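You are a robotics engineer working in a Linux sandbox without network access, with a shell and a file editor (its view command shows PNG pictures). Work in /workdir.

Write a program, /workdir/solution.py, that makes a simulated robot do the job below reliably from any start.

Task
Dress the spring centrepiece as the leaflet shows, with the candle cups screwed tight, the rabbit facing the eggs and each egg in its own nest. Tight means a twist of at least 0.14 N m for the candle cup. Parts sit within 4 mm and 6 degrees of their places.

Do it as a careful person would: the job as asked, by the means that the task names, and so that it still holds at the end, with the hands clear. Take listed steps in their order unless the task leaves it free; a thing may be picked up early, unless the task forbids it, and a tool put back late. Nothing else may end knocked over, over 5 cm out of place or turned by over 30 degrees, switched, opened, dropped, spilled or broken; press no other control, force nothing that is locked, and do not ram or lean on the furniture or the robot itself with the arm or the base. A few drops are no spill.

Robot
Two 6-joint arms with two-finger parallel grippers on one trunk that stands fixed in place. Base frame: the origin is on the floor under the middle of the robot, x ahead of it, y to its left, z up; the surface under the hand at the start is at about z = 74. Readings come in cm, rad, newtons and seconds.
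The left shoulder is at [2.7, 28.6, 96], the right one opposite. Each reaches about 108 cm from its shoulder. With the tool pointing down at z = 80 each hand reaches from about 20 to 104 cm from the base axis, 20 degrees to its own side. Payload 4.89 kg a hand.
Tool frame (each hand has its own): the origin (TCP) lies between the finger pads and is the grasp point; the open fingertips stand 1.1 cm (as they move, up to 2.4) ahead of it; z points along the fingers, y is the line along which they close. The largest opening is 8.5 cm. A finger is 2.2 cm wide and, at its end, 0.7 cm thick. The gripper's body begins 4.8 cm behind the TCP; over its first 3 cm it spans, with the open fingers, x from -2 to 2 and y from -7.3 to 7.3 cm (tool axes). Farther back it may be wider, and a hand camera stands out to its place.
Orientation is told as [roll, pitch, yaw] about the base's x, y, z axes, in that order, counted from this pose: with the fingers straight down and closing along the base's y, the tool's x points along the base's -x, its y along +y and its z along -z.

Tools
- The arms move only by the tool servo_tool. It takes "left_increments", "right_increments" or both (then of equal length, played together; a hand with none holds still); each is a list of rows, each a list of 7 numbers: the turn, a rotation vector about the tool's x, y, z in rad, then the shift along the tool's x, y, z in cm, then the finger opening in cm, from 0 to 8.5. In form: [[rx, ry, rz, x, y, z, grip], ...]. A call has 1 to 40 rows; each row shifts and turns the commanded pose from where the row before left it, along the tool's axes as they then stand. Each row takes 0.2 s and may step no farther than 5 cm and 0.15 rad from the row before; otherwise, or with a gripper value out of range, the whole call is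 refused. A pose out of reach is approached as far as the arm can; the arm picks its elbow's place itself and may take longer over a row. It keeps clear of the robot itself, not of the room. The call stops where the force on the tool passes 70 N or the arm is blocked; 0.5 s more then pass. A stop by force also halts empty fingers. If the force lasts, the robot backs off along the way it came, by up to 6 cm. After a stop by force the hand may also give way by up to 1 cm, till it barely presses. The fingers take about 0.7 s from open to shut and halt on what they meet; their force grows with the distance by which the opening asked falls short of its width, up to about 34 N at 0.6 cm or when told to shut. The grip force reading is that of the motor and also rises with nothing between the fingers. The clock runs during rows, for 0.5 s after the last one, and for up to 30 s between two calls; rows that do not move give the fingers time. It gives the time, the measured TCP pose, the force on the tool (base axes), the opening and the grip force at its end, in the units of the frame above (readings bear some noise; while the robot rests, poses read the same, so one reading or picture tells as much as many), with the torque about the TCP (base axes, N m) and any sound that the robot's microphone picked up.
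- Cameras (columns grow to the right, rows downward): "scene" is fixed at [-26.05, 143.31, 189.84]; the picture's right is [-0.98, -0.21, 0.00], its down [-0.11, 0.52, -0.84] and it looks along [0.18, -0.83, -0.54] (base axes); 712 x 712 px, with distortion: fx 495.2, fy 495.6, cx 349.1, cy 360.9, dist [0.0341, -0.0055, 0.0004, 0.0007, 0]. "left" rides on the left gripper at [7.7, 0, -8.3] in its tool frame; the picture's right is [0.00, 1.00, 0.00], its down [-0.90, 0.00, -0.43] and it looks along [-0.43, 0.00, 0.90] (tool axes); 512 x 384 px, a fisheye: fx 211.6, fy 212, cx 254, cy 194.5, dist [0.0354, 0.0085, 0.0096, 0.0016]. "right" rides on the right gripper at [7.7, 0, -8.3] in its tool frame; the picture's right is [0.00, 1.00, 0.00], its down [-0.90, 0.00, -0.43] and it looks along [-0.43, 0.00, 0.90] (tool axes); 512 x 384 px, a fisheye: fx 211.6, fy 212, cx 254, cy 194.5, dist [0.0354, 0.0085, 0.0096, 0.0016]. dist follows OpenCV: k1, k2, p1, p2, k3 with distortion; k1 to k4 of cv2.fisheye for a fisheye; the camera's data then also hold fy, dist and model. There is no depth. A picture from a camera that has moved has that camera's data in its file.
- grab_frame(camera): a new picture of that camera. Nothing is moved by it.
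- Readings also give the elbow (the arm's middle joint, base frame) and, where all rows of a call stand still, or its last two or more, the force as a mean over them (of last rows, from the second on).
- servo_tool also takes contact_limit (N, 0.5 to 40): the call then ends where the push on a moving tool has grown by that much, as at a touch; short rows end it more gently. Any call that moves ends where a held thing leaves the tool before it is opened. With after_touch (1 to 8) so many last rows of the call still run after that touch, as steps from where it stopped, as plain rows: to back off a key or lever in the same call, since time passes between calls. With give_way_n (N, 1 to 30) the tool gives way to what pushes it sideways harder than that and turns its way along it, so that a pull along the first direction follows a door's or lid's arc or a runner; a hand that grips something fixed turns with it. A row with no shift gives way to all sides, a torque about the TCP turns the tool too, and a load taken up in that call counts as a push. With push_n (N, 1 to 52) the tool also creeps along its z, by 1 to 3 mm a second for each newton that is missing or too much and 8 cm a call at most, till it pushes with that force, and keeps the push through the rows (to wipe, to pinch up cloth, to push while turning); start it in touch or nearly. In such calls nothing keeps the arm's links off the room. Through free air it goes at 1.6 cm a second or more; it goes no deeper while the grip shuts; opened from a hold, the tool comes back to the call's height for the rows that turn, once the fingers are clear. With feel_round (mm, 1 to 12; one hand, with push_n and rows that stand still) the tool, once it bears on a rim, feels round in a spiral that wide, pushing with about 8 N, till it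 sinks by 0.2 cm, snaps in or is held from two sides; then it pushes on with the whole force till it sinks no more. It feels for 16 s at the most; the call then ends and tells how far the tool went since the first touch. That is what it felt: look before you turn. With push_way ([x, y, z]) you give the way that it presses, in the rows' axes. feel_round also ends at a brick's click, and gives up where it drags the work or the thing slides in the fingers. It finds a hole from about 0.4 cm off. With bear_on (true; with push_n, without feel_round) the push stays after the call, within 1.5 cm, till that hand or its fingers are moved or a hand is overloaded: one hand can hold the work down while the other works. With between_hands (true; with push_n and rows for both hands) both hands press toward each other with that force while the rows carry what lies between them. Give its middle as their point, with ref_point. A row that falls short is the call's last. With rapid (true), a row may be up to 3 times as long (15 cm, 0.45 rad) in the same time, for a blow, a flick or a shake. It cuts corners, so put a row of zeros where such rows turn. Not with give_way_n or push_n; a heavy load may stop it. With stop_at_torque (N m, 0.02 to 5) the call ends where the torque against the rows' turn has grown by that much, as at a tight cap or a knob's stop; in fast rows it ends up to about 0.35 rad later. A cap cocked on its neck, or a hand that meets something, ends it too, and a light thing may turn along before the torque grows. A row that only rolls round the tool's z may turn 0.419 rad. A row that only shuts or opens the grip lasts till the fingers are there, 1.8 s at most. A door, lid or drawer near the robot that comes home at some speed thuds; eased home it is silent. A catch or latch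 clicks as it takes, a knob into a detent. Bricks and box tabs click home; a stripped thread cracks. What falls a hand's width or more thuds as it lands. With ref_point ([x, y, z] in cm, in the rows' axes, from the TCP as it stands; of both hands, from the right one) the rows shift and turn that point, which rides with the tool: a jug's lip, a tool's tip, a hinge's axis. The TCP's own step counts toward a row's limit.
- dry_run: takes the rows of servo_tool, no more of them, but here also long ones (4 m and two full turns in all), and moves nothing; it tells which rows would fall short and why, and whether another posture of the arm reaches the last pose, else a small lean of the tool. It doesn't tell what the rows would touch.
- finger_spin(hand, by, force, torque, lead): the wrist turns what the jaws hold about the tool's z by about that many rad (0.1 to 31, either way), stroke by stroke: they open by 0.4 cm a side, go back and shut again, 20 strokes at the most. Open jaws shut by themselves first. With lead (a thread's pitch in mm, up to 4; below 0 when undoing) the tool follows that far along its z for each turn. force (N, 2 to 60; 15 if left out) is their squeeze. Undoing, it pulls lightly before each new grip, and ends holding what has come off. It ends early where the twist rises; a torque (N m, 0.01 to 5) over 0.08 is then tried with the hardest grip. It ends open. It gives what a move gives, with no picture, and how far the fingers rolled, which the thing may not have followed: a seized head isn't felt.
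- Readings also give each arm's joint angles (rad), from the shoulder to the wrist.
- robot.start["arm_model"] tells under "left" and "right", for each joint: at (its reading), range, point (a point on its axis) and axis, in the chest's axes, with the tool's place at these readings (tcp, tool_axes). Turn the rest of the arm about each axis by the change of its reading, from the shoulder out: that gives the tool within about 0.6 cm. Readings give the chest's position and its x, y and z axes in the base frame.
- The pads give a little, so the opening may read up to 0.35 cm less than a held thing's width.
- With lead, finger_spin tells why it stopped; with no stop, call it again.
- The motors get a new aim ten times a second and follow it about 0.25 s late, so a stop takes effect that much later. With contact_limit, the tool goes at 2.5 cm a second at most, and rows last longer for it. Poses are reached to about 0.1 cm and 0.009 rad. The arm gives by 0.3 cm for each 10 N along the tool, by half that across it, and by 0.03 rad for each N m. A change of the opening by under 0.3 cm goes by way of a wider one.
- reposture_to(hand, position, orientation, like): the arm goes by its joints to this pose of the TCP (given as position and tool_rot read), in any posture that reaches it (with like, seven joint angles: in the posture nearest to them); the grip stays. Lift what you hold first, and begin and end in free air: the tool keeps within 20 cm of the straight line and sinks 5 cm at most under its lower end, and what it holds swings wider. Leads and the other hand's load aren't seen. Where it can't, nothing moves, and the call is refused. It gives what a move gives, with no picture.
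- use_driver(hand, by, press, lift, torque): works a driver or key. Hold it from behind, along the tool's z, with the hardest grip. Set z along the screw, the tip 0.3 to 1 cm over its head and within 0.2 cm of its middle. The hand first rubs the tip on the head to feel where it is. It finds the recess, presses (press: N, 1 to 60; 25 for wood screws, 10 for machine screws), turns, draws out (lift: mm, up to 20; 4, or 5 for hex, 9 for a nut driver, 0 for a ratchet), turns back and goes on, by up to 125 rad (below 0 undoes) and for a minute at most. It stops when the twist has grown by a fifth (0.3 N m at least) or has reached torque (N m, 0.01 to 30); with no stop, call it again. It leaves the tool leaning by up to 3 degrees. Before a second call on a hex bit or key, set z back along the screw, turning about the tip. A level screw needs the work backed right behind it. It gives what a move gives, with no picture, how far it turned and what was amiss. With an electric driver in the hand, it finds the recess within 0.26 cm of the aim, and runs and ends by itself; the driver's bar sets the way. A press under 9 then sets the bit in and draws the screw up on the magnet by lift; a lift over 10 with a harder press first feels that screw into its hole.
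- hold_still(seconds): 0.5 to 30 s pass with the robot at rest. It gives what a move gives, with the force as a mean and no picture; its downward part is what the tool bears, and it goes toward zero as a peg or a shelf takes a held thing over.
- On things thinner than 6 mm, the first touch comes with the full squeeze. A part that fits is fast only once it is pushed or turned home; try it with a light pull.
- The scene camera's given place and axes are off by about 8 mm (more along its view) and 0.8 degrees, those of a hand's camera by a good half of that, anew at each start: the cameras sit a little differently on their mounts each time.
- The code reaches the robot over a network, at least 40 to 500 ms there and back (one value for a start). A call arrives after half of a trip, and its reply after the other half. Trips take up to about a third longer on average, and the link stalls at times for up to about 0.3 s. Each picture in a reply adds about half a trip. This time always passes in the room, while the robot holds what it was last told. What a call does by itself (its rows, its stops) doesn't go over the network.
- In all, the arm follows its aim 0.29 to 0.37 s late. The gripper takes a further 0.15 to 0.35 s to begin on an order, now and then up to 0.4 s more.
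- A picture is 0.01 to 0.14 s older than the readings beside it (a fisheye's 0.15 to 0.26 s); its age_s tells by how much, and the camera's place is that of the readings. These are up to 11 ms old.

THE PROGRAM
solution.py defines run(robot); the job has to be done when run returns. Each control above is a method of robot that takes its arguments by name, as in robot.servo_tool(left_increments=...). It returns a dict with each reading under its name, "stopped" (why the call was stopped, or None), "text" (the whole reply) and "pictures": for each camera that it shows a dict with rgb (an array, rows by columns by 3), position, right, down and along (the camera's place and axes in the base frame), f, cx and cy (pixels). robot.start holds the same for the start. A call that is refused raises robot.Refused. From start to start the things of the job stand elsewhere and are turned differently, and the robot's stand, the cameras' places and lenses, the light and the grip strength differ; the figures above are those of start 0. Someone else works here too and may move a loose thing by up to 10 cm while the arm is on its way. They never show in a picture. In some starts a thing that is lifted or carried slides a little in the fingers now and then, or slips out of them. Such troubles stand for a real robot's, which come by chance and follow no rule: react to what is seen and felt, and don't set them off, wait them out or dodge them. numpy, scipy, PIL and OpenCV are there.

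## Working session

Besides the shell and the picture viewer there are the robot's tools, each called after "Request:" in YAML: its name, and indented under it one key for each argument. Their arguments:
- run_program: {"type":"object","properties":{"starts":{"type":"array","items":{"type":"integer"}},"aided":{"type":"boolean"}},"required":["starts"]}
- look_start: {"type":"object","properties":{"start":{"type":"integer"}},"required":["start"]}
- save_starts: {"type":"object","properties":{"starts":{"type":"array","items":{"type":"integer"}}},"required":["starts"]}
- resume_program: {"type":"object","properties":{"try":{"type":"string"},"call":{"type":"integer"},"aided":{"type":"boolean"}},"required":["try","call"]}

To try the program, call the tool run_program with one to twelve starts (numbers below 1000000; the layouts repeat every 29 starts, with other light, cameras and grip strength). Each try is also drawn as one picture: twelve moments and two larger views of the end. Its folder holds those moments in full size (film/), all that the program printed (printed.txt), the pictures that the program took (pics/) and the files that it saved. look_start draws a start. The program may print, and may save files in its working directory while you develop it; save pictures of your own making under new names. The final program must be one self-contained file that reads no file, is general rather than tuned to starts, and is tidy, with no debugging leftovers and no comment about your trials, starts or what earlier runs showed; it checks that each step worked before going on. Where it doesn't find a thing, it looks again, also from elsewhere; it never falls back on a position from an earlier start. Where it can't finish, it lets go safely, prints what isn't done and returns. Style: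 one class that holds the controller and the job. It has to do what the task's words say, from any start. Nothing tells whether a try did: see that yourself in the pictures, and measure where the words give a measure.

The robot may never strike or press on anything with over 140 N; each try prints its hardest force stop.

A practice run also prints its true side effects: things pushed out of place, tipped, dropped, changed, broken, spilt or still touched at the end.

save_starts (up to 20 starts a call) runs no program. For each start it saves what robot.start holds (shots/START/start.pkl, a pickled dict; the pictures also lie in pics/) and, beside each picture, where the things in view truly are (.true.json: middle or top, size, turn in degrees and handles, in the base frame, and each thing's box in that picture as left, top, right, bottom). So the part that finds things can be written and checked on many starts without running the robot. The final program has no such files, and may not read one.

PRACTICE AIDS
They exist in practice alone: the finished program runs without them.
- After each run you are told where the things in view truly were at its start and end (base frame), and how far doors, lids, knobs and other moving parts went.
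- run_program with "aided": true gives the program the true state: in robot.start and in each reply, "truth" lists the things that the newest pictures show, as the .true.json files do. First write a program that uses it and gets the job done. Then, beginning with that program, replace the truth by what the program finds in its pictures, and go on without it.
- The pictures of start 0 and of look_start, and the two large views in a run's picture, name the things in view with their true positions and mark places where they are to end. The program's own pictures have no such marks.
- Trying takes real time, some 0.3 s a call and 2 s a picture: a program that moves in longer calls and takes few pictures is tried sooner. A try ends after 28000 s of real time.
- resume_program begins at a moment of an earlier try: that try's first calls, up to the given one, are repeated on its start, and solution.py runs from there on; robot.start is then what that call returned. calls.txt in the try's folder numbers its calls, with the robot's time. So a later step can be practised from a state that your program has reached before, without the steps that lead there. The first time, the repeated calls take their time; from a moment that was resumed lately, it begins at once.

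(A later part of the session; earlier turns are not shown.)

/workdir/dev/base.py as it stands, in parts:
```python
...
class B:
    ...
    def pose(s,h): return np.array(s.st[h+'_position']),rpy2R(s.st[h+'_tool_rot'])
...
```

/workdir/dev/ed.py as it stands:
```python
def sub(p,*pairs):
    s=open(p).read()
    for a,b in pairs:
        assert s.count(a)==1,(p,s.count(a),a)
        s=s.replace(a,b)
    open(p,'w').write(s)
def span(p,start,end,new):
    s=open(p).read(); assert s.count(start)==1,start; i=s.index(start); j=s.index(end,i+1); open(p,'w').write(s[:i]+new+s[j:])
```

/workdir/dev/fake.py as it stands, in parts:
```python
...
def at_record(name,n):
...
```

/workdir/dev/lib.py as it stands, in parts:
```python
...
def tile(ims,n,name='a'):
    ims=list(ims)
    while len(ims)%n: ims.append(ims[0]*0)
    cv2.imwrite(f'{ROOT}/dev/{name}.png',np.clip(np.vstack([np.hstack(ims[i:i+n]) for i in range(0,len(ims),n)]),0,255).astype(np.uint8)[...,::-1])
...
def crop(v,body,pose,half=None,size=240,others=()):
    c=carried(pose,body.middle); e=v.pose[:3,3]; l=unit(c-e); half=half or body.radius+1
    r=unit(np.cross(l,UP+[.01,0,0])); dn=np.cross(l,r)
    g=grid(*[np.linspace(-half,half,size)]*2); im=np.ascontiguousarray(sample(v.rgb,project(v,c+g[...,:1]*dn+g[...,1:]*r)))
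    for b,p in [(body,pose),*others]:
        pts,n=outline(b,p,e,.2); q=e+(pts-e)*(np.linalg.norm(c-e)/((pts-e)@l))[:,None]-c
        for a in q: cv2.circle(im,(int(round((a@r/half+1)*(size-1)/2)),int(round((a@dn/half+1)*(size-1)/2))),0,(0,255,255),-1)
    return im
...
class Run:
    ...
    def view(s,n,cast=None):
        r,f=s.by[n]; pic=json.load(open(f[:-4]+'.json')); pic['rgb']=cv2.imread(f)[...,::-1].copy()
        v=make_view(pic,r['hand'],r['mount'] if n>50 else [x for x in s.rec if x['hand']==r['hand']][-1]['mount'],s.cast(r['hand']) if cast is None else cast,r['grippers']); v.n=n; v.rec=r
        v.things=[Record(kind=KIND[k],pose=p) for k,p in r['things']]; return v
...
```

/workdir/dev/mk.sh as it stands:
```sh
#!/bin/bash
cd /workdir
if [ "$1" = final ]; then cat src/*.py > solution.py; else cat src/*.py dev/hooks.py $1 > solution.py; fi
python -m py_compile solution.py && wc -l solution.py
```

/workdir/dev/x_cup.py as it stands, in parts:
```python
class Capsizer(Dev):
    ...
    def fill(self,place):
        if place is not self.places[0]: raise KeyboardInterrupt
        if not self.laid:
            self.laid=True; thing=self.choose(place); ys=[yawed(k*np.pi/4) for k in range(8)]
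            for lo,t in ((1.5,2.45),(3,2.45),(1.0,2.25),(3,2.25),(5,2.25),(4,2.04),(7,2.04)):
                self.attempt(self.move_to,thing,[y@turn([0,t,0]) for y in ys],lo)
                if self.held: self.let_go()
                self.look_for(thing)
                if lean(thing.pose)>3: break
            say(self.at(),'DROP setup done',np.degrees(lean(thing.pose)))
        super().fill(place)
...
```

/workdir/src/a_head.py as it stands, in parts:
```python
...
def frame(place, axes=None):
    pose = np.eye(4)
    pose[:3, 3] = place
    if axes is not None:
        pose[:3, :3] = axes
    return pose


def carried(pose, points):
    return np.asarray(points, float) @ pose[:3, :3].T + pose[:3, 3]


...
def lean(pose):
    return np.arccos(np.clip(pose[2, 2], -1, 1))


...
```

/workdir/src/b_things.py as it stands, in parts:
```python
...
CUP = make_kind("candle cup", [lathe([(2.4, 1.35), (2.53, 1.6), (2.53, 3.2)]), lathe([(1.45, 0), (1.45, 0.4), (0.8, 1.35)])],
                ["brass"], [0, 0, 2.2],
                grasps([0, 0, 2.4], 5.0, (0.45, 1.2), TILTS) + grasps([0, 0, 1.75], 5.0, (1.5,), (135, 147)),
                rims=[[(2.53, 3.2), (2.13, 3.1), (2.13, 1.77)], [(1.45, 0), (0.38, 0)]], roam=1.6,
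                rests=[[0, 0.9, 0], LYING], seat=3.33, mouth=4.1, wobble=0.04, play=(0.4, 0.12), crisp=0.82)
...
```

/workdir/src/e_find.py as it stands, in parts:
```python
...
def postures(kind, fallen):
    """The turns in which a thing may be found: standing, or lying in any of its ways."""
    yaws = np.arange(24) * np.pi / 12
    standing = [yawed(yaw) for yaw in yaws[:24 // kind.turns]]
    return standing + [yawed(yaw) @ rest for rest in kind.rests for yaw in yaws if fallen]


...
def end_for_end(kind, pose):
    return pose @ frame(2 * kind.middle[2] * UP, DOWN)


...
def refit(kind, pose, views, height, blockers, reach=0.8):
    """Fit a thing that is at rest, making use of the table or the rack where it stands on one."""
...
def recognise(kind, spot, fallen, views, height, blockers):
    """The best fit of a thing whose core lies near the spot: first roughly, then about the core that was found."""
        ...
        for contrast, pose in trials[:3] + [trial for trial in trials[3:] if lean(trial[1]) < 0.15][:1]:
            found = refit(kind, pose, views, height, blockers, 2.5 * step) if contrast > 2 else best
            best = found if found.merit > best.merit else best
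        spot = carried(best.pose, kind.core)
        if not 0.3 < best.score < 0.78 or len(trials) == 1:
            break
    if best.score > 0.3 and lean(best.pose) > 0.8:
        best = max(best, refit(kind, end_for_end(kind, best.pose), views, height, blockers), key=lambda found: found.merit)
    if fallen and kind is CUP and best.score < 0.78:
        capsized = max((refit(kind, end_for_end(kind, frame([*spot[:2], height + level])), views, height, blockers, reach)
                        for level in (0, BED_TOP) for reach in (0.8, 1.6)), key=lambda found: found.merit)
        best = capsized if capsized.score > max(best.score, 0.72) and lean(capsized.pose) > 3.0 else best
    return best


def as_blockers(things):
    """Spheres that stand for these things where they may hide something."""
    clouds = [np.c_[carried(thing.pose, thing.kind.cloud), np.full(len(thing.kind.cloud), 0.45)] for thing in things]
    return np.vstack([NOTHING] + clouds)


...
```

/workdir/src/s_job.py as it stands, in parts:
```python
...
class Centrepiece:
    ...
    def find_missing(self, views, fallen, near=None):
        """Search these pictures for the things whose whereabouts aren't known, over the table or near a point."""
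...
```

```bash
cd /workdir && for s in 0 13 15 3; do echo == $s; cut -c1-420 runs/028_start$s/log.txt; done
```

```text
== 0
[50 78] bed [ 77.42 -11.17  74.01] 4.72 missing [] cpu 9
[50 78] DROP by laying from lean 0 right 6.961717560740764
[53 92]   near 0.79 [ 0.03 -0.03  0.  ] [-0.  0. -0.] 
[56 100]   width 5.02 5.02
[62 116]   held 0.67/1.2 [ 0.27 -0.25 -0.59] [-1.  -2.7 -2.3] bed [-0.01  0.02] 
[68 123]   held 0.78/0.9 [-0.23 -0.03 -0.36] [4.3 3.7 3.1] bed [ 0.   -0.01] 
[69 127]   lower True [-0.    0.15 -0.77] [0.7, 0.0, -0.7]
[71 131]   lose candle cup [ 60.47 -12.81  78.82]
[82 152] SEARCH candle cup [ 60.47 -11.4   77.01] (array([62.22, -7.7 , 74.98]), 177)
[82 152] DROP setup done 176.51166286280272
[82 152] PLAN candle cup [62.21 16.3  74.01] lean 0 right  [ 2.4  -7.8   3.33] cost 1.1 tilt 0 0 room 2.0 2.0 cpu 14
[86 165]   near 0.79 [-0.05 -0.04 -0.  ] [0. 0. 0.] 
[89 174]   width 4.99 4.99
[94 185]   held 0.80/0.9 [ 0.01 -0.03 -0.03] [ 4.5  0.3 -0. ] bed [ 0.   -0.01] 
[95 190]   lower FAILED [-0.02  0.09  0.5 ] [-0.2, 0.0, -0.1]
[99 193]   held 0.84/0.9 [ 0.03 -0.   -0.05] [0. 0. 0.] bed [-0.01  0.01] 
[100 198]   lower True [0.06 0.05 0.01] [-0.1, 0.3, 1.3]
[105 202]   inspect candle cup True 0.77/1.9 [ 0.04 -0.04 -0.23] [ 0.9  4.4 -0. ]
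[108 277]    finger_spin right {'hand': 'right', 'by': 24, 'force': 15, 'torque': 0.2, 'lead': np.float64(1.2)} None [0.5, 0.4, -0.7] 7.45 18.326 [ 80.43 -18.69  80.28] 
[109 301]    finger_spin right {'hand': 'right', 'by': 24, 'force': 15, 'torque': 0.2, 'lead': np.float64(1.2)} the twist at the wrist rose to the torque asked for [-1.2, -0.6, -0.5] 7.45 0.332 [ 80.44 -18.7   80.33] 
== 13
[50 69] bed [72.29 -8.03 74.03] -4.38 missing [] cpu 8
[50 69] DROP by laying from lean 0 right 7.328960987227213
[51 85] SHORT right [47.48 -8.07 78.97] [ 0.91 -0.24 -0.34] [47.34 -8.05 82.93] [ 0.91 -0.24 -0.34] [0.812, 0.899, 0.0, 2.168, 3.983, 2.543, -2.574] [54.43 16.92 97.97] t: 85.2 | left_position: [54.43, 16.92, 97.97] | left_tool_rot: [-0.004, -0.401, 0.002] | left_wrist_force: [0.4, 0.7, 0.2] | left_moment: [0.02, 0.0, -0.02] | left_width: 8.51 | left_grasp_force: 0.0 | left_joint angles: [0.278, 0.061, 0.0, 2.103, 2.
[52 87] TROUBLE move_to RuntimeError("the right hand didn't get where it was sent (it fell short)")
[52 87] DROP by laying from lean 0 right 7.2827595744174225
[55 96]   near 0.84 [ 0.03  0.01 -0.  ] [-0. -0.  0.] 
[58 104]   width 4.99 4.99
[63 117]   held 0.75/1.1 [ 0.01 -0.05  0.05] [-0.  0.  0.] bed [-0.03 -0.05] 
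[64 121]   lower True [ 0.02  0.03 -0.68] [-0.6, 0.9, -0.5]
[66 124]   lose candle cup [56.22 -6.26 80.42]
[76 146] SEARCH candle cup [55.22 -7.24 77.03] (array([ 53.68, -11.51,  75.05]), 179)
[76 146] DROP setup done 179.3368307803278
[76 146] PLAN candle cup [54.1  16.72 74.03] lean 0 right  [ 2.4  -7.8   3.33] cost 1.0 tilt 0 0 room 1.5 2.0 cpu 13
[80 160]   near 0.75 [-0.    0.01 -0.  ] [-0. -0.  0.] 
[83 168]   width 4.95 4.95
[88 179]   held 0.94/0.8 [-0.   -0.    0.01] [-0.8  3.  -0. ] bed [0.01 0.04] 
[89 182]   lower FAILED [-0.05  0.01  0.66] [-1.1, -1.3, 0.2]
[93 185]   held 0.93/0.8 [-0.01  0.01  0.03] [ 0. -0. -0.] bed [ 0. -0.] 
[95 194]    servo_tool right {'push_n': 8, 'feel_round': 3.0} stopped in row 4 (right hand): it sank and bears again, or is held from two sides; the commanded pose is now the measured one [-0.3, -0.2, 0.6] 4.95  [ 73.86 -16.09  80.28] 
[95 194]   lower True [-0.13 -0.06  0.03] [-0.3, -0.2, 0.6]
[100 198]   inspect candle cup True 0.84/1.9 [-0.02 -0.02 -0.11] [-0.8  5.2  0. ]
[103 271]    finger_spin right {'hand': 'right', 'by': 24, 'force': 15, 'torque': 0.2, 'lead': np.float64(1.2)} None [0.5, 0.4, 0.5] 7.36 18.326 [ 73.99 -16.07  79.96] 
[104 295]    finger_spin right {'hand': 'right', 'by': 24, 'force': 15, 'torque': 0.2, 'lead': np.float64(1.2)} the twist at the wrist rose to the torque asked for [-0.5, 0.2, -0.1] 7.36 0.332 [ 74.   -16.07  79.95] 
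== 15
[50 80] bed [69.18 -8.36 73.97] 1.76 missing [] cpu 8
[50 80] DROP setup impossible 0.0009265639219785042
[50 80] DROP setup impossible 0.0009265639219785042
[50 80] DROP setup impossible 0.0009265639219785042
[50 80] DROP setup impossible 0.0009265639219785042
[50 80] DROP by laying from lean 0 left 6.594960342544837
[53 95]   near 0.70 [-0.01 -0.03 -0.  ] [ 0. -0. -0.] 
[56 104]   width 4.97 4.97
[62 115]   held 0.88/0.9 [ 0.08  1.18 -1.79] [ 0. -0.  0.] bed [-0.01  0.01] 
[67 120]   held 0.83/0.9 [ 0.1   0.07 -0.1 ] [ 0. -0.  0.] bed [ 0. -0.] 
[68 125]   lower True [-0.03 -0.04 -0.68] [0.5, 0.2, -0.1]
[70 128]   lose candle cup [58.47 18.22 82.26]
[79 148] SEARCH candle cup [58.46 16.5  76.97] (array([58.94, 14.11, 75.  ]), 179)
[79 148] DROP setup done 179.18560474816607
[79 148] PLAN candle cup [47.77 17.1  73.97] lean 0 right  [ 2.4  -7.8   3.33] cost 1.0 tilt 0 0 room 2.0 2.0 cpu 14
[83 159]   near 0.83 [-0.02  0.01 -0.  ] [-0. -0.  0.] 
[86 168]   width 4.93 4.93
[91 179]   held 0.80/0.8 [ 0.06  0.05 -0.18] [ 4.  1. -0.] bed [ 0.   -0.01] 
[92 184]   lower FAILED [-0.    0.1   0.41] [0.8, 2.6, -1.7]
[96 187]   held 0.81/0.8 [-0.05 -0.06  0.07] [ 0.  0. -0.] bed [-0.01 -0.01] 
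[98 210]    servo_tool right {'push_n': 8, 'feel_round': 3.0} None [-13.5, -9.3, 12.0] 4.95  [ 71.2  -16.29  80.  ] 
[98 210]   lower True [-0.66 -0.18 -0.21] [-13.5, -9.3, 12.0]
[103 216]   inspect candle cup True 0.79/1.9 [ 0.03  0.01 -0.16] [2.1 3.6 0. ]
[106 292]    finger_spin right {'hand': 'right', 'by': 24, 'force': 15, 'torque': 0.2, 'lead': np.float64(1.2)} None [0.0, 0.2, -0.6] 7.36 18.5 [ 71.19 -16.31  80.14] 
[107 315]    finger_spin right {'hand': 'right', 'by': 24, 'force': 15, 'torque': 0.2, 'lead': np.float64(1.2)} the twist at the wrist rose to the torque asked for [-0.3, -0.5, 0.4] 7.36 0.0 [ 71.17 -16.32  80.19] 
== 3
[50 72] bed [ 73.69 -17.09  73.97] -6.99 missing [] cpu 8
[50 72] DROP by laying from lean 0 right 8.214196266988305
[53 85]   near 0.81 [-0.01 -0.02  0.  ] [-0.  0.  0.] 
[56 93]   width 5.01 5.01
[61 107]   held 0.70/1.5 [ 0.09 -0.07 -0.09] [-1.4 -1.1  1.5] bed [0.04 0.  ] 
[62 111]   lower True [-0.08 -0.1  -0.7 ] [-0.6, 0.3, -1.1]
[64 114]   lose candle cup [56.17 -8.36 78.85]
[75 137] SEARCH candle cup [55.18 -9.35 76.97] (array([ 54.01, -10.41,  74.96]), 180)
[75 137] DROP setup done 179.64649844851564
[75 137] PLAN candle cup [54.13  9.36 73.97] lean 0 right  [ 2.4  -7.8   3.33] cost 1.0 tilt 0 0 room 2.0 2.0 cpu 14
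[79 151]   near 0.76 [-0.06 -0.02 -0.  ] [ 0. -0. -0.] 
[82 159]   width 5.0 5.0
[87 172]   held 0.83/0.8 [ 0.05 -0.02 -0.06] [2.4 0.9 0. ] bed [-0.03  0.01] 
[88 176]   lower True [ 0.01  0.03 -0.05] [-0.1, -2.4, 0.1]
[93 181]   inspect candle cup True 0.73/1.9 [ 0.02 -0.02 -0.19] [ 3.1  3.9 -0. ]
[96 256]    finger_spin right {'hand': 'right', 'by': 24, 'force': 15, 'torque': 0.2, 'lead': np.float64(1.2)} None [0.0, 0.1, 0.5] 7.39 18.5 [ 75.17 -25.07  79.98] 
[97 278]    finger_spin right {'hand': 'right', 'by': 24, 'force': 15, 'torque': 0.2, 'lead': np.float64(1.2)} the twist at the wrist rose to the torque asked for [0.6, -0.2, -0.4] 7.39 0.017 [ 75.21 -25.06  80.04] 
```

```bash
cd /workdir && sed -i 's/if place is not self.places\[0\]: raise/if place.kind is not CUP: raise/' dev/x_cup.py; dev/mk.sh dev/x_cup.py
```

```text
1934 solution.py
```

Request:
run_program:
  starts: [0,13,15,3]

```text
start 0: the program ran to its end; ended at 624 s after 218 calls; force stops 0; side effects: none; picture: runs/029_start0/film.png
truly, at the start (base frame, cm): moss bed middle [77.4, -11.2, 76.0], turned -85.0 degrees; picket fence middle [69.8, 20.4, 78.7], turned -95.0 degrees; picket fence middle [75.2, 19.9, 78.7], turned -95.0 degrees; picket fence middle [80.7, 19.4, 78.7], turned -95.0 degrees; wooden carrot middle [69.5, -36.0, 78.5], turned -90.0 degrees; boxwood ball middle [99.7, -47.8, 75.8], turned 0.0 degrees; wooden carrot middle [74.7, -36.0, 78.5], turned -90.0 degrees; boxwood ball middle [80.0, -45.8, 76.4], turned -48.0 degrees; wooden carrot middle [79.9, -36.0, 78.5], turned -90.0 degrees; boxwood ball middle [59.1, -33.7, 75.8], turned 48.0 degrees; wooden carrot middle [85.1, -36.0, 78.5], turned -90.0 degrees; boxwood ball middle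 [68.1, -50.3, 75.8], turned 26.0 degrees; wooden egg middle [59.2, -51.0, 76.4], turned -104.0 degrees; wooden egg middle [68.1, -58.3, 76.4], turned -99.0 degrees; wooden egg middle [76.8, -54.1, 76.4], turned -154.0 degrees; wooden egg middle [56.6, -21.2, 76.4], turned 164.0 degrees
truly, at the end (base frame, cm): moss bed middle [77.0, -11.1, 76.0], turned -86.0 degrees; picket fence middle [69.8, 20.4, 78.7], turned -95.0 degrees; picket fence middle [75.2, 19.9, 78.7], turned -95.0 degrees; picket fence middle [80.7, 19.4, 78.7], turned -95.0 degrees; wooden carrot middle [69.5, -36.0, 78.5], turned -90.0 degrees; boxwood ball middle [99.7, -47.8, 75.8], turned 0.0 degrees; wooden carrot middle [74.7, -36.0, 78.5], turned -90.0 degrees; boxwood ball middle [80.0, -45.8, 76.4], turned -48.0 degrees; wooden carrot middle [79.9, -36.0, 78.5], turned -90.0 degrees; boxwood ball middle [59.1, -33.7, 75.8], turned 48.0 degrees; wooden carrot middle [85.1, -36.0, 78.5], turned -90.0 degrees; boxwood ball middle [68.1, -50.3, 75.8], turned 26.0 degrees; wooden egg middle [59.2, -51.0, 76.4], turned -104.0 degrees; wooden egg middle [68.1, -58.3, 76.4], turned -99.0 degrees; wooden egg middle [76.8, -54.1, 76.4], turned -154.0 degrees; wooden egg middle [56.6, -21.2, 76.4], turned 164.0 degrees
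Trouble: the candle cup doesn't sit right.
limit [True, True]
[218 624] cpu 33

start 13: the program ran to its end; ended at 528 s after 170 calls; force stops 0; side effects: none; picture: runs/029_start13/film.png
truly, at the start (base frame, cm): moss bed middle [72.3, -8.0, 76.0], turned -94.0 degrees; picket fence middle [72.2, 22.5, 78.7], turned -103.0 degrees; picket fence middle [77.6, 21.3, 78.7], turned -103.0 degrees; picket fence middle [82.9, 20.1, 78.7], turned -103.0 degrees; wooden carrot middle [64.5, -31.0, 78.5], turned -90.0 degrees; boxwood ball middle [54.4, -19.4, 75.8], turned 58.0 degrees; wooden carrot middle [69.7, -31.0, 78.5], turned -90.0 degrees; boxwood ball middle [69.8, -43.9, 75.8], turned 7.0 degrees; wooden carrot middle [74.9, -31.0, 78.5], turned -90.0 degrees; boxwood ball middle [73.0, -41.0, 77.2], turned 30.0 degrees; wooden carrot middle [80.1, -31.0, 78.5], turned -90.0 degrees; boxwood ball middle [84.7, -46.2, 75.8], turned -90.0 degrees; wooden egg middle [53.1, -29.9, 76.4], turned 149.0 degrees; wooden egg middle [87.7, -36.8, 76.4], turned -177.0 degrees; wooden egg middle [57.3, -36.1, 76.4], turned -81.0 degrees; wooden egg middle [63.2, -48.5, 76.4], turned 10.0 degrees
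truly, at the end (base frame, cm): moss bed middle [72.2, -8.1, 76.0], turned -94.0 degrees; picket fence middle [72.2, 22.5, 78.7], turned -103.0 degrees; picket fence middle [77.6, 21.3, 78.7], turned -103.0 degrees; picket fence middle [82.9, 20.1, 78.7], turned -103.0 degrees; wooden carrot middle [64.5, -31.0, 78.5], turned -90.0 degrees; boxwood ball middle [54.4, -19.4, 75.8], turned 58.0 degrees; wooden carrot middle [69.7, -31.0, 78.5], turned -90.0 degrees; wooden carrot middle [74.9, -31.0, 78.5], turned -90.0 degrees; wooden carrot middle [80.1, -31.0, 78.5], turned -90.0 degrees; boxwood ball middle [84.7, -46.2, 75.8], turned -90.0 degrees; wooden egg middle [53.1, -29.9, 76.4], turned 149.0 degrees; wooden egg middle [87.7, -36.8, 76.4], turned -177.0 degrees; wooden egg middle [57.3, -36.1, 76.4], turned -81.0 degrees; small rabbit middle [72.8, 38.7, 79.0], turned 120.0 degrees; tall candle middle [52.3, 25.8, 79.2], turned -56.0 degrees; short candle middle [61.6, 34.8, 77.5], turned -77.0 degrees
Trouble: the right hand didn't get where it was sent (it fell short).
limit [True, True]
[170 528] cpu 23

start 15: the program ran to its end; ended at 539 s after 165 calls; force stops 0; side effects: none; picture: runs/029_start15/film.png
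truly, at the start (base frame, cm): moss bed middle [69.2, -8.4, 76.0], turned -88.0 degrees; picket fence middle [67.4, 19.4, 78.7], turned -78.0 degrees; picket fence middle [72.8, 20.6, 78.7], turned -78.0 degrees; picket fence middle [78.2, 21.7, 78.7], turned -78.0 degrees; wooden carrot middle [59.5, -31.0, 78.5], turned -90.0 degrees; boxwood ball middle [52.3, -23.1, 75.8], turned 65.0 degrees; wooden carrot middle [64.7, -31.0, 78.5], turned -90.0 degrees; boxwood ball middle [57.0, -47.0, 75.8], turned 49.0 degrees; wooden carrot middle [69.9, -31.0, 78.5], turned -90.0 degrees; boxwood ball middle [80.5, -44.0, 75.8], turned -71.0 degrees; wooden carrot middle [75.1, -31.0, 78.5], turned -90.0 degrees; boxwood ball middle [50.7, -34.9, 75.8], turned -148.0 degrees; wooden egg middle [65.0, -52.4, 76.4], turned -93.0 degrees; wooden egg middle [50.8, -14.8, 76.4], turned -26.0 degrees; wooden egg middle [55.0, -55.9, 76.4], turned -40.0 degrees; wooden egg middle [50.2, -6.8, 76.4], turned 141.0 degrees
truly, at the end (base frame, cm): moss bed middle [69.1, -8.4, 76.0], turned -88.0 degrees; picket fence middle [67.4, 19.4, 78.7], turned -78.0 degrees; picket fence middle [72.8, 20.6, 78.7], turned -78.0 degrees; picket fence middle [78.2, 21.7, 78.7], turned -78.0 degrees; wooden carrot middle [59.5, -31.0, 78.5], turned -90.0 degrees; boxwood ball middle [52.3, -23.1, 75.8], turned 65.0 degrees; wooden carrot middle [64.7, -31.0, 78.5], turned -90.0 degrees; boxwood ball middle [57.0, -47.0, 75.8], turned 49.0 degrees; wooden carrot middle [69.9, -31.0, 78.5], turned -90.0 degrees; boxwood ball middle [80.5, -44.0, 75.8], turned -71.0 degrees; wooden carrot middle [75.1, -31.0, 78.5], turned -90.0 degrees; boxwood ball middle [50.7, -34.9, 75.8], turned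 -148.0 degrees; wooden egg middle [65.0, -52.4, 76.4], turned -93.0 degrees; wooden egg middle [50.8, -14.8, 76.4], turned -26.0 degrees; wooden egg middle [55.0, -55.9, 76.4], turned -40.0 degrees; wooden egg middle [50.2, -6.8, 76.4], turned 141.0 degrees
limit [True, True]
[165 539] cpu 25

start 3: the program ran to its end; ended at 517 s after 181 calls; force stops 0; side effects: none; picture: runs/029_start3/film.png
truly, at the start (base frame, cm): moss bed middle [73.7, -17.1, 76.0], turned -97.0 degrees; picket fence middle [70.2, 10.6, 78.7], turned -90.0 degrees; picket fence middle [75.7, 10.6, 78.7], turned -90.0 degrees; picket fence middle [81.2, 10.6, 78.7], turned -90.0 degrees; wooden carrot middle [64.5, -41.0, 78.5], turned -90.0 degrees; boxwood ball middle [89.4, -49.3, 75.8], turned -57.0 degrees; wooden carrot middle [69.7, -41.0, 78.5], turned -90.0 degrees; boxwood ball middle [71.2, -51.7, 76.4], turned 3.0 degrees; wooden carrot middle [74.9, -41.0, 78.5], turned -90.0 degrees; boxwood ball middle [64.9, -56.4, 75.8], turned -173.0 degrees; wooden carrot middle [80.1, -41.0, 78.5], turned -90.0 degrees; boxwood ball middle [55.4, -59.2, 75.8], turned 77.0 degrees; wooden egg middle [55.6, -37.4, 76.4], turned -1.0 degrees; wooden egg middle [57.5, -52.1, 76.4], turned 90.0 degrees; wooden egg middle [52.6, -46.1, 76.4], turned 45.0 degrees; wooden egg middle [56.2, -30.3, 76.4], turned -11.0 degrees
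truly, at the end (base frame, cm): moss bed middle [73.7, -17.0, 76.0], turned -97.0 degrees; picket fence middle [70.2, 10.6, 78.7], turned -90.0 degrees; picket fence middle [75.7, 10.6, 78.7], turned -90.0 degrees; picket fence middle [81.2, 10.6, 78.7], turned -90.0 degrees; wooden carrot middle [64.5, -41.0, 78.5], turned -90.0 degrees; boxwood ball middle [89.4, -49.3, 75.8], turned -57.0 degrees; wooden carrot middle [69.7, -41.0, 78.5], turned -90.0 degrees; boxwood ball middle [71.2, -51.7, 76.4], turned 3.0 degrees; wooden carrot middle [74.9, -41.0, 78.5], turned -90.0 degrees; boxwood ball middle [64.9, -56.4, 75.8], turned -173.0 degrees; wooden carrot middle [80.1, -41.0, 78.5], turned -90.0 degrees; boxwood ball middle [55.4, -59.2, 75.8], turned 77.0 degrees; wooden egg middle [55.6, -37.4, 76.4], turned -1.0 degrees; wooden egg middle [57.5, -52.1, 76.4], turned 90.0 degrees; wooden egg middle [52.6, -46.1, 76.4], turned 45.0 degrees; wooden egg middle [56.2, -30.3, 76.4], turned -11.0 degrees
Trouble: the right hand can't make way.
limit [True, True]
[181 517] cpu 22
```

```bash
cd /workdir && for s in 0 13 15 3; do echo == $s; awk '/torque asked/{f++} f>=1' runs/029_start$s/log.txt | cut -c1-220 ; grep "setup done" runs/029_start$s/log.txt; done
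```

```text
== 0
[110 316]    finger_spin right {'hand': 'right', 'by': 24, 'force': 15, 'torque': 0.2, 'lead': np.float64(1.2)} the twist at the wrist rose to the torque asked for [-0.2, 0.7, -0.2] 7.45 0.332 [ 80.01 -18.75  80.11] 
[112 320] PLAN candle cup [60.98 -6.99 77.21] lean 179 right RELAY [-15.79   0.88   2.53] cost 8.3 tilt 44 45 room 1.6 2.0 cpu 16
[116 327]   near 0.73 [0.06 0.04 0.01] [-0.3 -0.8  0. ] 
[119 336]   width 5.0 5.0
[124 346]   held 0.75/1.6 [-0.03  0.08  0.12] [ 2.1  1.2 -0.6] bed [0.01 0.  ] 
[125 350]   lower True [0.08 0.11 0.1 ] [0.7, -0.8, -0.3]
[130 355] PLAN candle cup [ 61.93 -12.59  76.79] lean 97 right  [2.4  7.8  3.33] cost 4.0 tilt 52 45 room 2.0 2.0 cpu 17
[135 370]   lose candle cup [ 61.93 -12.59  76.79]
[146 388] SEARCH candle cup [ 60.77 -10.74  76.98] (array([ 60.84, -14.3 ,  76.18]), 0)
[146 388]   near 0.19 [ 0.07 -3.56 -0.33] [82.3 51.9 -0. ] AGAIN
[146 388] PLAN candle cup [ 60.84 -14.3   73.98] lean 0 right  [2.4  7.8  3.33] cost 1.0 tilt 0 0 room 2.0 2.0 cpu 20
[150 399]   near 0.67 [-0.04  0.03 -0.  ] [-0. -0. -0.] 
[153 408]   width 5.2 5.2
[158 416]   held 0.64/0.9 [ 0.15  0.09 -0.16] [ 3.9 -5.8  0. ] bed [-0.04 -0.  ] 
[159 421]   lower True [ 0.14 -0.13  0.27] [-0.1, -0.6, -0.7]
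[164 426]   inspect candle cup FAILED 0.22/1.9 [-0.23  0.08 -0.24] [ 2.1 -1.3  0. ]
[175 446]   inspect candle cup FAILED 0.62/1.4 [ 1.37  2.28 -1.64] [-41.6  18.7   0. ]
[175 446] TROUBLE fill RuntimeError("the candle cup doesn't sit right")
[175 446] PLAN candle cup [79.65 -2.37 76.34] lean 46 right  [2.4  7.8  3.33] cost 3.8 tilt 1 45 room 1.4 2.0 cpu 25
[178 454]   lose candle cup [79.65 -2.37 76.34]
[188 466] SEARCH candle cup [80.3  -0.93 76.98] (array([80.83,  0.16, 79.21]), 52)
[188 466]   near 0.48 [0.53 1.1  1.34] [-6.2  1.6  1.1] AGAIN
[188 466] PLAN candle cup [80.17 -1.44 77.86] lean 52 left  [2.4  7.8  3.33] cost 2.1 tilt 22 30 room 2.0 2.0 cpu 31
[191 478]   near 0.80 [-0.    0.01 -0.12] [-0.5  0.3 -0.1] 
[194 487]   width 5.0 5.0
[199 495]   held 0.85/1.0 [-0.07  0.03  0.06] [ 0.1  3.6 -0. ] bed [ 0.03 -0.01] 
[200 499]   lower FAILED [0.03 0.01 0.82] [0.1, 0.1, 1.2]
[204 502]   held 0.77/1.1 [-0.02 -0.01  0.02] [-0. -0.  0.] bed [-0.01 -0.01] 
[206 514]    servo_tool left {'push_n': 8, 'feel_round': 3.0} stopped in row 4 (left hand): it sank and bears again, or is held from two sides; the commanded pose is now the measured one [-2.0, 1.1, -0.5] 5.06  [78.58 -3
[206 514]   lower True [-0.1   0.02  0.03] [-2.0, 1.1, -0.5]
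[211 519]   inspect candle cup True 0.88/1.9 [-0.04 -0.02 -0.  ] [0.3 0.1 0. ]
[215 597]    finger_spin left {'hand': 'left', 'by': 24, 'force': 15, 'torque': 0.2, 'lead': np.float64(1.2)} None [0.5, 0.4, 0.6] 7.39 18.326 [78.86 -3.21 79.75] 
[216 620]    finger_spin left {'hand': 'left', 'by': 24, 'force': 15, 'torque': 0.2, 'lead': np.float64(1.2)} the twist at the wrist rose to the torque asked for [0.2, -0.1, -0.3] 7.43 0.332 [78.85 -3.19 79.79] 
[82 149] DROP setup done 178.77474343776018
== 13
[98 287]    finger_spin right {'hand': 'right', 'by': 24, 'force': 15, 'torque': 0.2, 'lead': np.float64(1.2)} the twist at the wrist rose to the torque asked for [0.4, 0.0, -0.5] 7.37 0.14 [ 74.01 -16.02  79.96] 
[100 290] PLAN candle cup [53.15 -8.45 77.11] lean 180 right RELAY [-17.87   3.04   2.53] cost 8.2 tilt 45 45 room 1.4 2.0 cpu 15
[104 296]   near 0.70 [-0.02  0.01  0.06] [-0.  -2.7 -0. ] 
[107 304]   width 5.04 5.04
[113 320]   held 0.83/1.6 [-0.09 -0.   -0.34] [ 0.1  0.1 -3. ] bed [-0.03 -0.03] 
[114 324]   lower True [ 0.01  0.   -0.2 ] [0.7, -0.1, 0.9]
[119 328] PLAN candle cup [54.99 -2.38 75.75] lean 91 right  [2.4  7.8  3.33] cost 5.0 tilt 46 45 room 1.9 2.0 cpu 17
[124 349]   lose candle cup [54.99 -2.38 75.75]
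[133 364] SEARCH candle cup [55.49 -4.52 76.94] (array([54.55, -0.03, 76.14]), 0)
[133 364]   near 0.20 [-0.94  4.49  0.41] [-88.4 -20.7   0. ] AGAIN
[133 364] PLAN candle cup [54.55 -0.03 73.94] lean 0 right  [2.4  7.8  3.33] cost 1.0 tilt 0 0 room 2.0 2.0 cpu 20
[136 373]   lose candle cup [54.55 -0.03 73.94]
[146 393] SEARCH candle cup [54.55 -0.03 76.94] (array([54.55, -0.12, 76.28]), 52)
[146 393]   near 0.19 [ 0.   -0.1   0.14] [-49.9  16.1  -0. ] AGAIN
[146 393] PLAN candle cup [54.01 -1.78 74.94] lean 52 right  [2.4  7.8  3.33] cost 1.8 tilt 22 30 room 2.0 2.0 cpu 22
[149 400]   near 0.89 [-0.01 -0.   -0.09] [ 0.3 -0.3  0.2] 
[152 407]   width 4.99 4.99
[157 417]   held 0.92/0.9 [-0.07 -0.09  0.16] [-0.  0. -0.] bed [0.01 0.03] 
[158 421]   lower True [ 0.   -0.07  0.07] [-0.1, 0.9, 1.5]
[163 426]   inspect candle cup True 0.86/1.9 [-0.04 -0.02 -0.02] [-0.5 -0.5 -0. ]
[167 501]    finger_spin right {'hand': 'right', 'by': 24, 'force': 15, 'torque': 0.2, 'lead': np.float64(1.2)} None [-0.5, 0.2, 1.2] 7.45 18.5 [75.19 -0.43 80.03] 
[168 525]    finger_spin right {'hand': 'right', 'by': 24, 'force': 15, 'torque': 0.2, 'lead': np.float64(1.2)} the twist at the wrist rose to the torque asked for [0.1, -0.1, -1.0] 7.45 0.14 [75.2  -0.44 80.06] 
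[76 149] DROP setup done 179.64578661492513
== 15
[103 304]    finger_spin right {'hand': 'right', 'by': 24, 'force': 15, 'torque': 0.2, 'lead': np.float64(1.2)} the twist at the wrist rose to the torque asked for [0.4, 0.5, -0.5] 7.37 0.122 [ 71.77 -16.07  79.86] 
[105 308] PLAN candle cup [57.4  13.83 77.22] lean 179 left RELAY [-16.89  12.67   2.53] cost 8.2 tilt 45 45 room 1.3 2.0 cpu 18
[108 317]   lose candle cup [57.4  13.83 77.22]
[117 338] SEARCH candle cup [57.38 13.86 76.99] (array([57.29, 19.38, 75.  ]), 179)
[117 338]   near 0.15 [-0.09  5.52 -0.03] [-0.2  0.4  0. ] AGAIN
[117 338] PLAN candle cup [57.33 19.36 77.19] lean 179 left RELAY [-19.06  13.32   2.53] cost 8.2 tilt 46 45 room 1.3 2.0 cpu 21
[121 350]   near 0.77 [ 0.01  0.08 -0.2 ] [ 1.7 -2.  -0. ] 
[124 359]   width 4.94 4.94
[129 373]   held 0.83/1.6 [-0.1   0.15  0.06] [-2.3 -1.3 -2.1] bed [-0.02 -0.02] 
[130 377]   lower True [ 0.08 -0.02 -0.06] [0.4, 0.4, 0.3]
[135 382] PLAN candle cup [49.78  4.37 76.42] lean 87 right  [2.4  7.8  3.33] cost 3.3 tilt 42 45 room 2.0 2.0 cpu 23
[138 392]   near 0.65 [-0.12  0.2  -0.48] [-0.6 -0.3  0.4] 
[141 401]   width 4.97 4.97
[147 413]   held 0.88/1.0 [-0.33  0.02  0.15] [-3.  -3.2  0. ] bed [0.01 0.04] 
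[148 418]   lower FAILED [0.05 0.02 0.73] [0.7, -0.5, -0.1]
[152 422]   held 0.91/0.9 [-0.18  0.07  0.01] [-2.6 -0.9 -0. ] bed [ 0.03 -0.  ] 
[153 427]   lower True [0.09 0.06 0.19] [0.4, 0.0, 1.3]
[158 432]   inspect candle cup True 0.82/1.8 [-0.02 -0.   -0.01] [-2.2  0.7  0. ]
[162 511]    finger_spin right {'hand': 'right', 'by': 24, 'force': 15, 'torque': 0.2, 'lead': np.float64(1.2)} None [-0.9, -0.3, 0.6] 7.37 18.326 [71.34 -0.47 80.09] 
[163 535]    finger_spin right {'hand': 'right', 'by': 24, 'force': 15, 'torque': 0.2, 'lead': np.float64(1.2)} the twist at the wrist rose to the torque asked for [0.0, 0.2, 0.6] 7.37 0.314 [71.31 -0.49 80.16] 
[74 142] DROP setup done 179.05611561232686
== 3
[93 266]    finger_spin right {'hand': 'right', 'by': 24, 'force': 15, 'torque': 0.2, 'lead': np.float64(1.2)} the twist at the wrist rose to the torque asked for [0.1, -0.6, 0.0] 7.42 0.017 [ 75.14 -25.04  80.16] 
[119 304] SEARCH candle cup None (array([ 54.07, -10.16,  75.13]), 179)
[119 304] PLAN candle cup [ 54.11 -10.18  77.33] lean 179 right RELAY [-17.38  -4.55   2.53] cost 8.1 tilt 44 45 room 1.7 2.0 cpu 17
[122 311]   near 0.82 [ 0.06  0.04 -0.12] [-0.3 -0.8 -0. ] 
[125 319]   width 4.95 4.95
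[131 328]   held 0.82/1.0 [-0.03 -0.05 -0.27] [-2.9  0.8 -0.4] bed [-0.05  0.01] 
[132 332]   lower True [-0.1  -0.04 -0.34] [0.1, 1.1, -0.1]
[137 337] PLAN candle cup [ 56.74 -18.07  76.32] lean 95 right  [2.4  7.8  3.33] cost 3.8 tilt 50 45 room 1.3 2.0 cpu 18
[142 351]   lose candle cup [ 56.74 -18.07  76.32]
[151 369] SEARCH candle cup [ 55.89 -20.09  77.02] (array([ 55.08, -15.83,  76.27]), 54)
[151 369]   near 0.20 [-0.81  4.26  0.15] [-75.   40.5 -93. ] AGAIN
[151 369] PLAN candle cup [ 55.83 -17.43  74.97] lean 54 right  [2.4  7.8  3.33] cost 1.9 tilt 24 30 room 2.0 2.0 cpu 20
[154 377]   near 0.85 [-0.01  0.02 -0.03] [1.  0.  0.6] 
[157 385]   width 4.99 4.99
[162 395]   held 0.92/1.0 [-0.11 -0.06  0.11] [-0.  0.  0.] bed [0.07 0.  ] 
[163 399]   lower FAILED [-0.04  0.05  0.62] [-0.9, -0.9, 0.0]
[167 402]   held 0.92/1.0 [-0.02 -0.01  0.01] [-0.  0.  0.] bed [-0.01  0.  ] 
[169 409]    servo_tool right {'push_n': 8, 'feel_round': 3.0} stopped in row 4 (right hand): it sank and bears again, or is held from two sides; the commanded pose is now the measured one [-0.5, -0.6, 0.1] 4.99  [77.03 
[169 409]   lower True [-0.03 -0.07  0.02] [-0.5, -0.6, 0.1]
[174 414]   inspect candle cup True 0.82/1.9 [ 0.02  0.02 -0.09] [-0.7 -0.7  0. ]
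[178 490]    finger_spin right {'hand': 'right', 'by': 24, 'force': 15, 'torque': 0.2, 'lead': np.float64(1.2)} None [-0.5, -1.3, -0.1] 7.39 18.151 [77.02 -9.56 80.17] 
[179 514]    finger_spin right {'hand': 'right', 'by': 24, 'force': 15, 'torque': 0.2, 'lead': np.float64(1.2)} the twist at the wrist rose to the torque asked for [-0.1, 0.4, 0.4] 7.36 0.332 [77.   -9.57 80.21] 
```

```bash
cd /workdir && head -14 runs/029_start3/log.txt | cut -c1-200; cat > dev/t.py <<'E'
exec(open('/workdir/dev/fake.py').read())
ims=[]
for name,n,spot in (('029_start0',146,[60.84,-14.3,76.18]),('029_start13',133,[54.55,-.03,76.14]),('026_start13',82,[53.97,-12.17,76.15]),('029_start0',175,[80.83,.16,79.2])):
    R=Run(name); ns=[r['n'] for r in R.rec if r['n']<=n][-3:]; vs=[R.view(k) for k in ns]; nx=R.view([r['n'] for r in R.rec if r['n']>n][0]); h=vs[0].rec['bed'][2,3]
    bl=as_blockers([t for t in vs[0].things if not(t.kind is CUP and np.linalg.norm(t.pose[:3,3]-spot)<6)])
    f=recognise(CUP,np.array(spot),True,vs,h,bl); print(name,'recognise',f.score,f.merit,np.degrees(lean(f.pose)))
    t=time.time(); fs=[refit(CUP,frame(spot-a@CUP.core,a),vs,h,bl) for a in postures(CUP,True)[:25]]; print(time.time()-t)
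    print([(round(g.merit),round(np.degrees(lean(g.pose)))) for g in fs]); g=max(fs,key=lambda g:g.merit); print(g.score, fs[0].score)
    ims+=[crop(v,CUP,fs[0].pose,size=200) for v in vs]+[crop(v,CUP,g.pose,size=200) for v in vs+[nx]]
tile(ims,7)
E
python dev/t.py
```

```text
[50 74] bed [ 73.69 -17.07  74.02] -6.94 missing [] cpu 9
[50 74] DROP by laying from lean 0 right 8.237015607957504
[53 88]   near 0.81 [ 0.01 -0.02  0.  ] [-0.  0. -0.] 
[56 95]   width 5.02 5.02
[61 110]   held 0.65/1.4 [-0.1  -0.25 -0.13] [-2.6  1.3  0.8] bed [ 0.04 -0.01] 
[62 114]   lower True [ 0.01 -0.1  -0.75] [-0.3, -0.4, -1.3]
[64 117]   lose candle cup [56.26 -8.4  78.85]
[70 125] TROUBLE fill RuntimeError("the right hand can't make way")
[70 125] PLAN candle cup [54.14  9.34 74.02] lean 0 right  [ 2.4  -7.8   3.33] cost 1.0 tilt 0 0 room 2.0 2.0 cpu 12
[75 141]   near 0.73 [-0.09  0.04 -0.  ] [ 0. -0. -0.] 
[78 149]   width 4.99 4.99
[83 162]   held 0.78/0.8 [ 0.02 -0.04 -0.06] [ 2.7 -0.3  0. ] bed [-0.04  0.02] 
[84 166]   lower True [ 0.02  0.03 -0.07] [0.7, 1.6, -1.9]
[89 170]   inspect candle cup True 0.78/1.9 [ 0.01 -0.02 -0.17] [4.2 1.3 0. ]
029_start0 recognise 0.5261473227872518 67.10500786344822 0.0005031400450010464
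2.3468964099884033
[(68, 0), (28, 51), (30, 51), (34, 51), (34, 50), (29, 51), (24, 50), (31, 52), (28, 51), (36, 48), (35, 47), (53, 49), (56, 50), (57, 51), (77, 49), (85, 51), (135, 50), (136, 51), (89, 52), (51, 51), (45, 52), (32, 50), (23, 52), (28, 54), (34, 52)]
0.7474797837276866 0.5266792349392969
029_start13 recognise 0.5086090154485208 58.77243463185374 0.0009516715775794648
2.345944404602051
[(64, 0), (40, 50), (34, 51), (43, 50), (70, 50), (126, 54), (124, 53), (85, 52), (58, 51), (45, 52), (42, 51), (32, 50), (28, 49), (48, 47), (40, 47), (30, 49), (30, 47), (43, 48), (43, 51), (40, 54), (41, 55), (51, 51), (48, 49), (33, 49), (35, 50)]
0.8236250386174327 0.5201483438007488
026_start13 recognise 0.6843623470650595 97.79590290048398 52.63928699059875
2.320969581604004
[(75, 0), (22, 53), (35, 53), (29, 50), (30, 48), (31, 49), (24, 48), (28, 48), (31, 45), (41, 49), (49, 48), (48, 47), (53, 47), (54, 50), (89, 47), (124, 48), (132, 52), (110, 50), (65, 50), (44, 50), (55, 48), (47, 47), (25, 52), (24, 50), (24, 50)]
0.7751561363137752 0.5453868578012843
029_start0 recognise 0.7655323479421676 135.86529022457813 52.10479299563294
2.4501094818115234
[(79, 2), (42, 48), (60, 49), (58, 50), (80, 50), (136, 52), (136, 52), (91, 51), (72, 51), (51, 50), (29, 52), (31, 52), (40, 49), (42, 48), (30, 52), (29, 52), (31, 50), (43, 52), (38, 53), (43, 54), (38, 52), (38, 50), (33, 49), (28, 49), (39, 46)]
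0.7632308159618941 0.5586647842719397
```

View /workdir/dev/a.png

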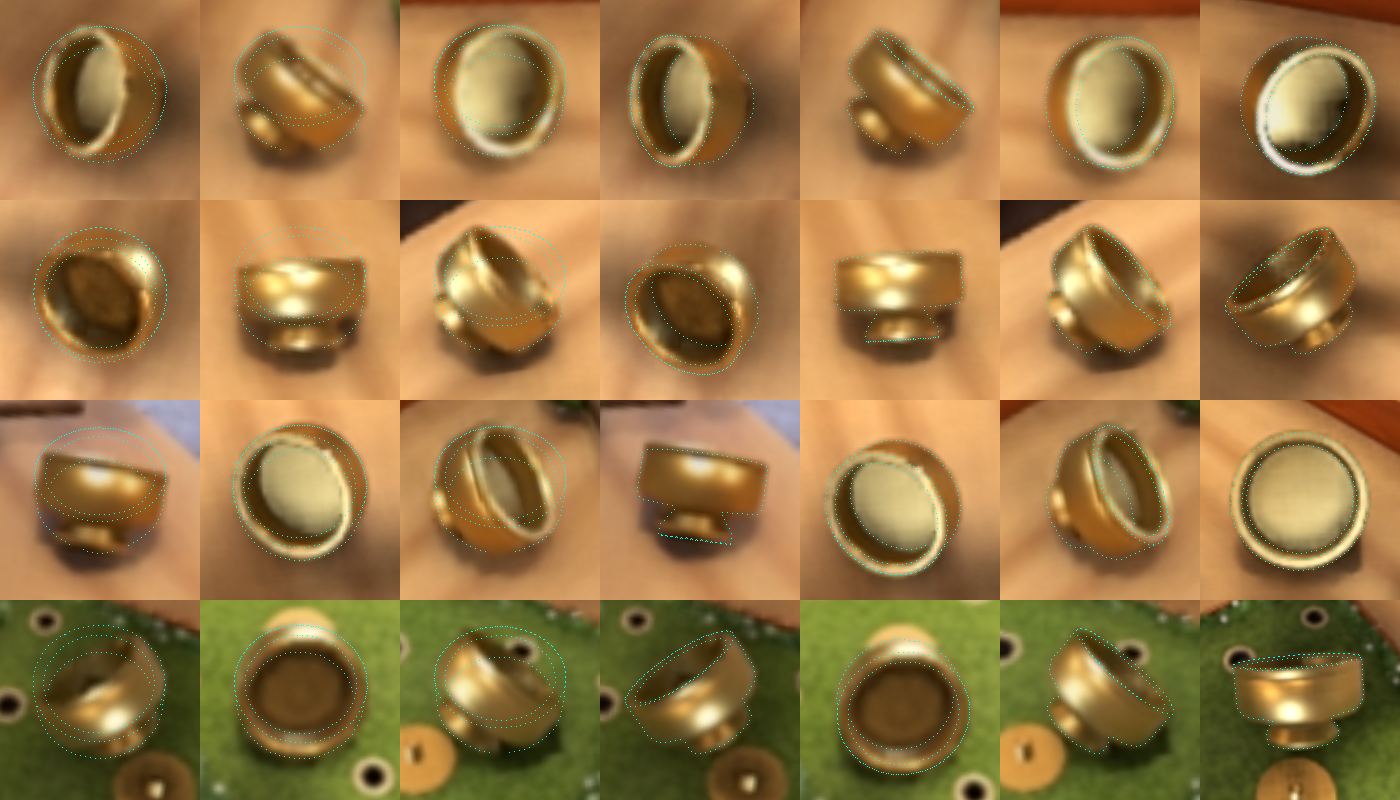

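```bash
cd /workdir && python - <<'E'
exec(open('dev/ed.py').read())
span('src/e_find.py','    if fallen and kind is CUP and best.score < 0.78:','def as_blockers','''    if fallen and kind is CUP and best.score < 0.78:
        # Brass hardly stands out from the wood by its colour, so its edges have to tell how a cup lies.
        starts = [(end_for_end(kind, frame([*spot[:2], height + level])), reach)
                  for level in (0, BED_TOP) for reach in (0.8, 1.6)]
        starts += [(frame(spot - axes @ kind.core, axes), 0.8) for axes in postures(kind, True)[1:25:2] if best.score > 0.35]
        found = max((refit(kind, pose, views, height, blockers, reach) for pose, reach in starts), key=lambda found: found.merit)
        best = found if found.score > max(best.score, 0.72 if lean(found.pose) > 2 else 0.62) else best
    return best


''')
E
python dev/t.py | grep recog; cat > dev/t2.py <<'E'
exec(open('/workdir/dev/fake.py').read())
import re
for d in sorted(glob.glob('runs/02[5-9]_*')):
    name=os.path.basename(d)
    for l in open(d+'/log.txt'):
        m=re.match(r'\[(\d+) \d+\] SEARCH candle cup \[(.*?)\] (.*)',l)
        if m:
            n=int(m[1]); R=Run(name); ns=[r['n'] for r in R.rec if r['n']<=n][-3:]; c=at_record(name,ns[-1]); t=time.time()
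            miss=[t for t in c.things if t.pose is None]
            c.find_missing([R.view(k) for k in ns],True,np.array(m[2].split(),float))
            print(name,n,m[3],'->',[(t.kind.name,None if t.pose is None else (carried(t.pose,t.kind.core),round(np.degrees(lean(t.pose))))) for t in miss],'%.0fs'%(time.time()-t))
E
python dev/t2.py; sed -n 64,80p runs/029_start3/calls.txt | cut -c1-200
```

```text
029_start0 recognise 0.7435652327812681 134.5715360765794 51.071618228456494
029_start13 recognise 0.813122650408831 123.53885024351571 53.97688232198688
026_start13 recognise 0.6926350830131044 107.76980050253869 49.987030800950116
029_start0 recognise 0.7658092501403596 137.0395022564203 51.48062985905947
025_start137 91 None -> [('candle cup', (array([54.11,  3.25, 75.07]), 178))] 4s
025_start137 129 (array([54.42,  3.01, 75.96]), 55) -> [('candle cup', (array([54.13,  3.17, 75.06]), 179))] 4s
025_start137 144 (array([54.05,  3.39, 75.08]), 124) -> [('candle cup', (array([54.12,  3.18, 75.08]), 178))] 3s
025_start137 153 (array([54.12,  3.31, 75.08]), 130) -> [('candle cup', (array([54.14,  3.2 , 75.13]), 178))] 4s
025_start137 360 None -> [('boxwood ball', (array([ 73.07, -45.89,  75.82]), 90)), ('candle cup', None)] 4s
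025_start137 441 None -> [('boxwood ball', (array([ 79.35, -48.47,  75.85]), 89)), ('candle cup', None)] 2s
025_start137 585 (array([53.92,  3.38, 76.4 ]), 49) -> [('candle cup', (array([54.12,  3.25, 75.01]), 180))] 4s
026_start0 75 (array([ 64.45, -12.32,  76.2 ]), 0) -> [('candle cup', (array([ 64.45, -12.32,  76.2 ]), 0))] 2s
026_start13 82 (array([ 53.97, -12.17,  76.15]), 53) -> [('candle cup', (array([ 54.01, -12.31,  76.1 ]), 48))] 4s
026_start15 74 (array([53.51, 10.92, 76.16]), 0) -> [('candle cup', (array([53.51, 10.92, 76.16]), 0))] 3s
026_start16 74 (array([46.62, 42.94, 76.18]), 0) -> [('candle cup', (array([46.62, 42.94, 76.18]), 0))] 3s
026_start2 74 (array([45.73, 20.44, 76.18]), 0) -> [('candle cup', (array([45.73, 20.44, 76.18]), 0))] 4s
026_start2 97 (array([43.49, 26.13, 76.19]), 0) -> [('candle cup', (array([43.49, 26.13, 76.19]), 0))] 2s
028_start0 82 (array([62.22, -7.7 , 74.98]), 177) -> [('candle cup', (array([62.23, -7.69, 74.95]), 175))] 4s
028_start13 76 (array([ 53.68, -11.51,  75.05]), 179) -> [('candle cup', (array([ 53.68, -11.51,  75.05]), 179))] 4s
028_start15 79 (array([58.94, 14.11, 75.  ]), 179) -> [('candle cup', (array([58.94, 14.11, 75.  ]), 179))] 3s
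028_start3 75 (array([ 54.01, -10.41,  74.96]), 180) -> [('candle cup', (array([ 54.01, -10.41,  74.96]), 180))] 5s
029_start0 82 (array([60.94, -7.02, 75.01]), 179) -> [('candle cup', (array([60.93, -7.03, 75.  ]), 179))] 4s
029_start0 146 (array([ 60.84, -14.3 ,  76.18]), 0) -> [('candle cup', (array([ 60.84, -14.14,  76.35]), 51))] 4s
029_start0 188 (array([80.83,  0.16, 79.21]), 52) -> [('candle cup', (array([80.83,  0.16, 79.21]), 52))] 6s
029_start13 76 (array([53.14, -8.44, 74.91]), 180) -> [('candle cup', (array([53.14, -8.44, 74.91]), 180))] 4s
029_start13 133 (array([54.55, -0.03, 76.14]), 0) -> [('candle cup', (array([54.55, -0.08, 76.1 ]), 54))] 4s
029_start13 146 (array([54.55, -0.12, 76.28]), 52) -> [('candle cup', (array([54.55, -0.12, 76.28]), 52))] 2s
029_start15 74 (array([57.38, 13.86, 75.02]), 179) -> [('candle cup', (array([57.38, 13.86, 75.01]), 179))] 3s
029_start15 117 (array([57.29, 19.38, 75.  ]), 179) -> [('candle cup', (array([57.29, 19.38, 74.99]), 179))] 4s
029_start3 151 (array([ 55.08, -15.83,  76.27]), 54) -> [('candle cup', (array([ 55.08, -15.83,  76.27]), 54))] 2s
64 117.4 s servo_tool
65 118.5 s servo_tool
66 119.6 s hold_still
67 119.6 s grab_frame
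68 124.0 s servo_tool
69 125.1 s hold_still
70 125.2 s grab_frame
71 129.8 s servo_tool
72 138.6 s servo_tool
73 140.3 s servo_tool
74 141.4 s hold_still
75 141.4 s grab_frame
76 145.4 s servo_tool
77 147.6 s servo_tool
78 149.1 s servo_tool
79 155.7 s servo_tool
80 160.4 s servo_tool
```

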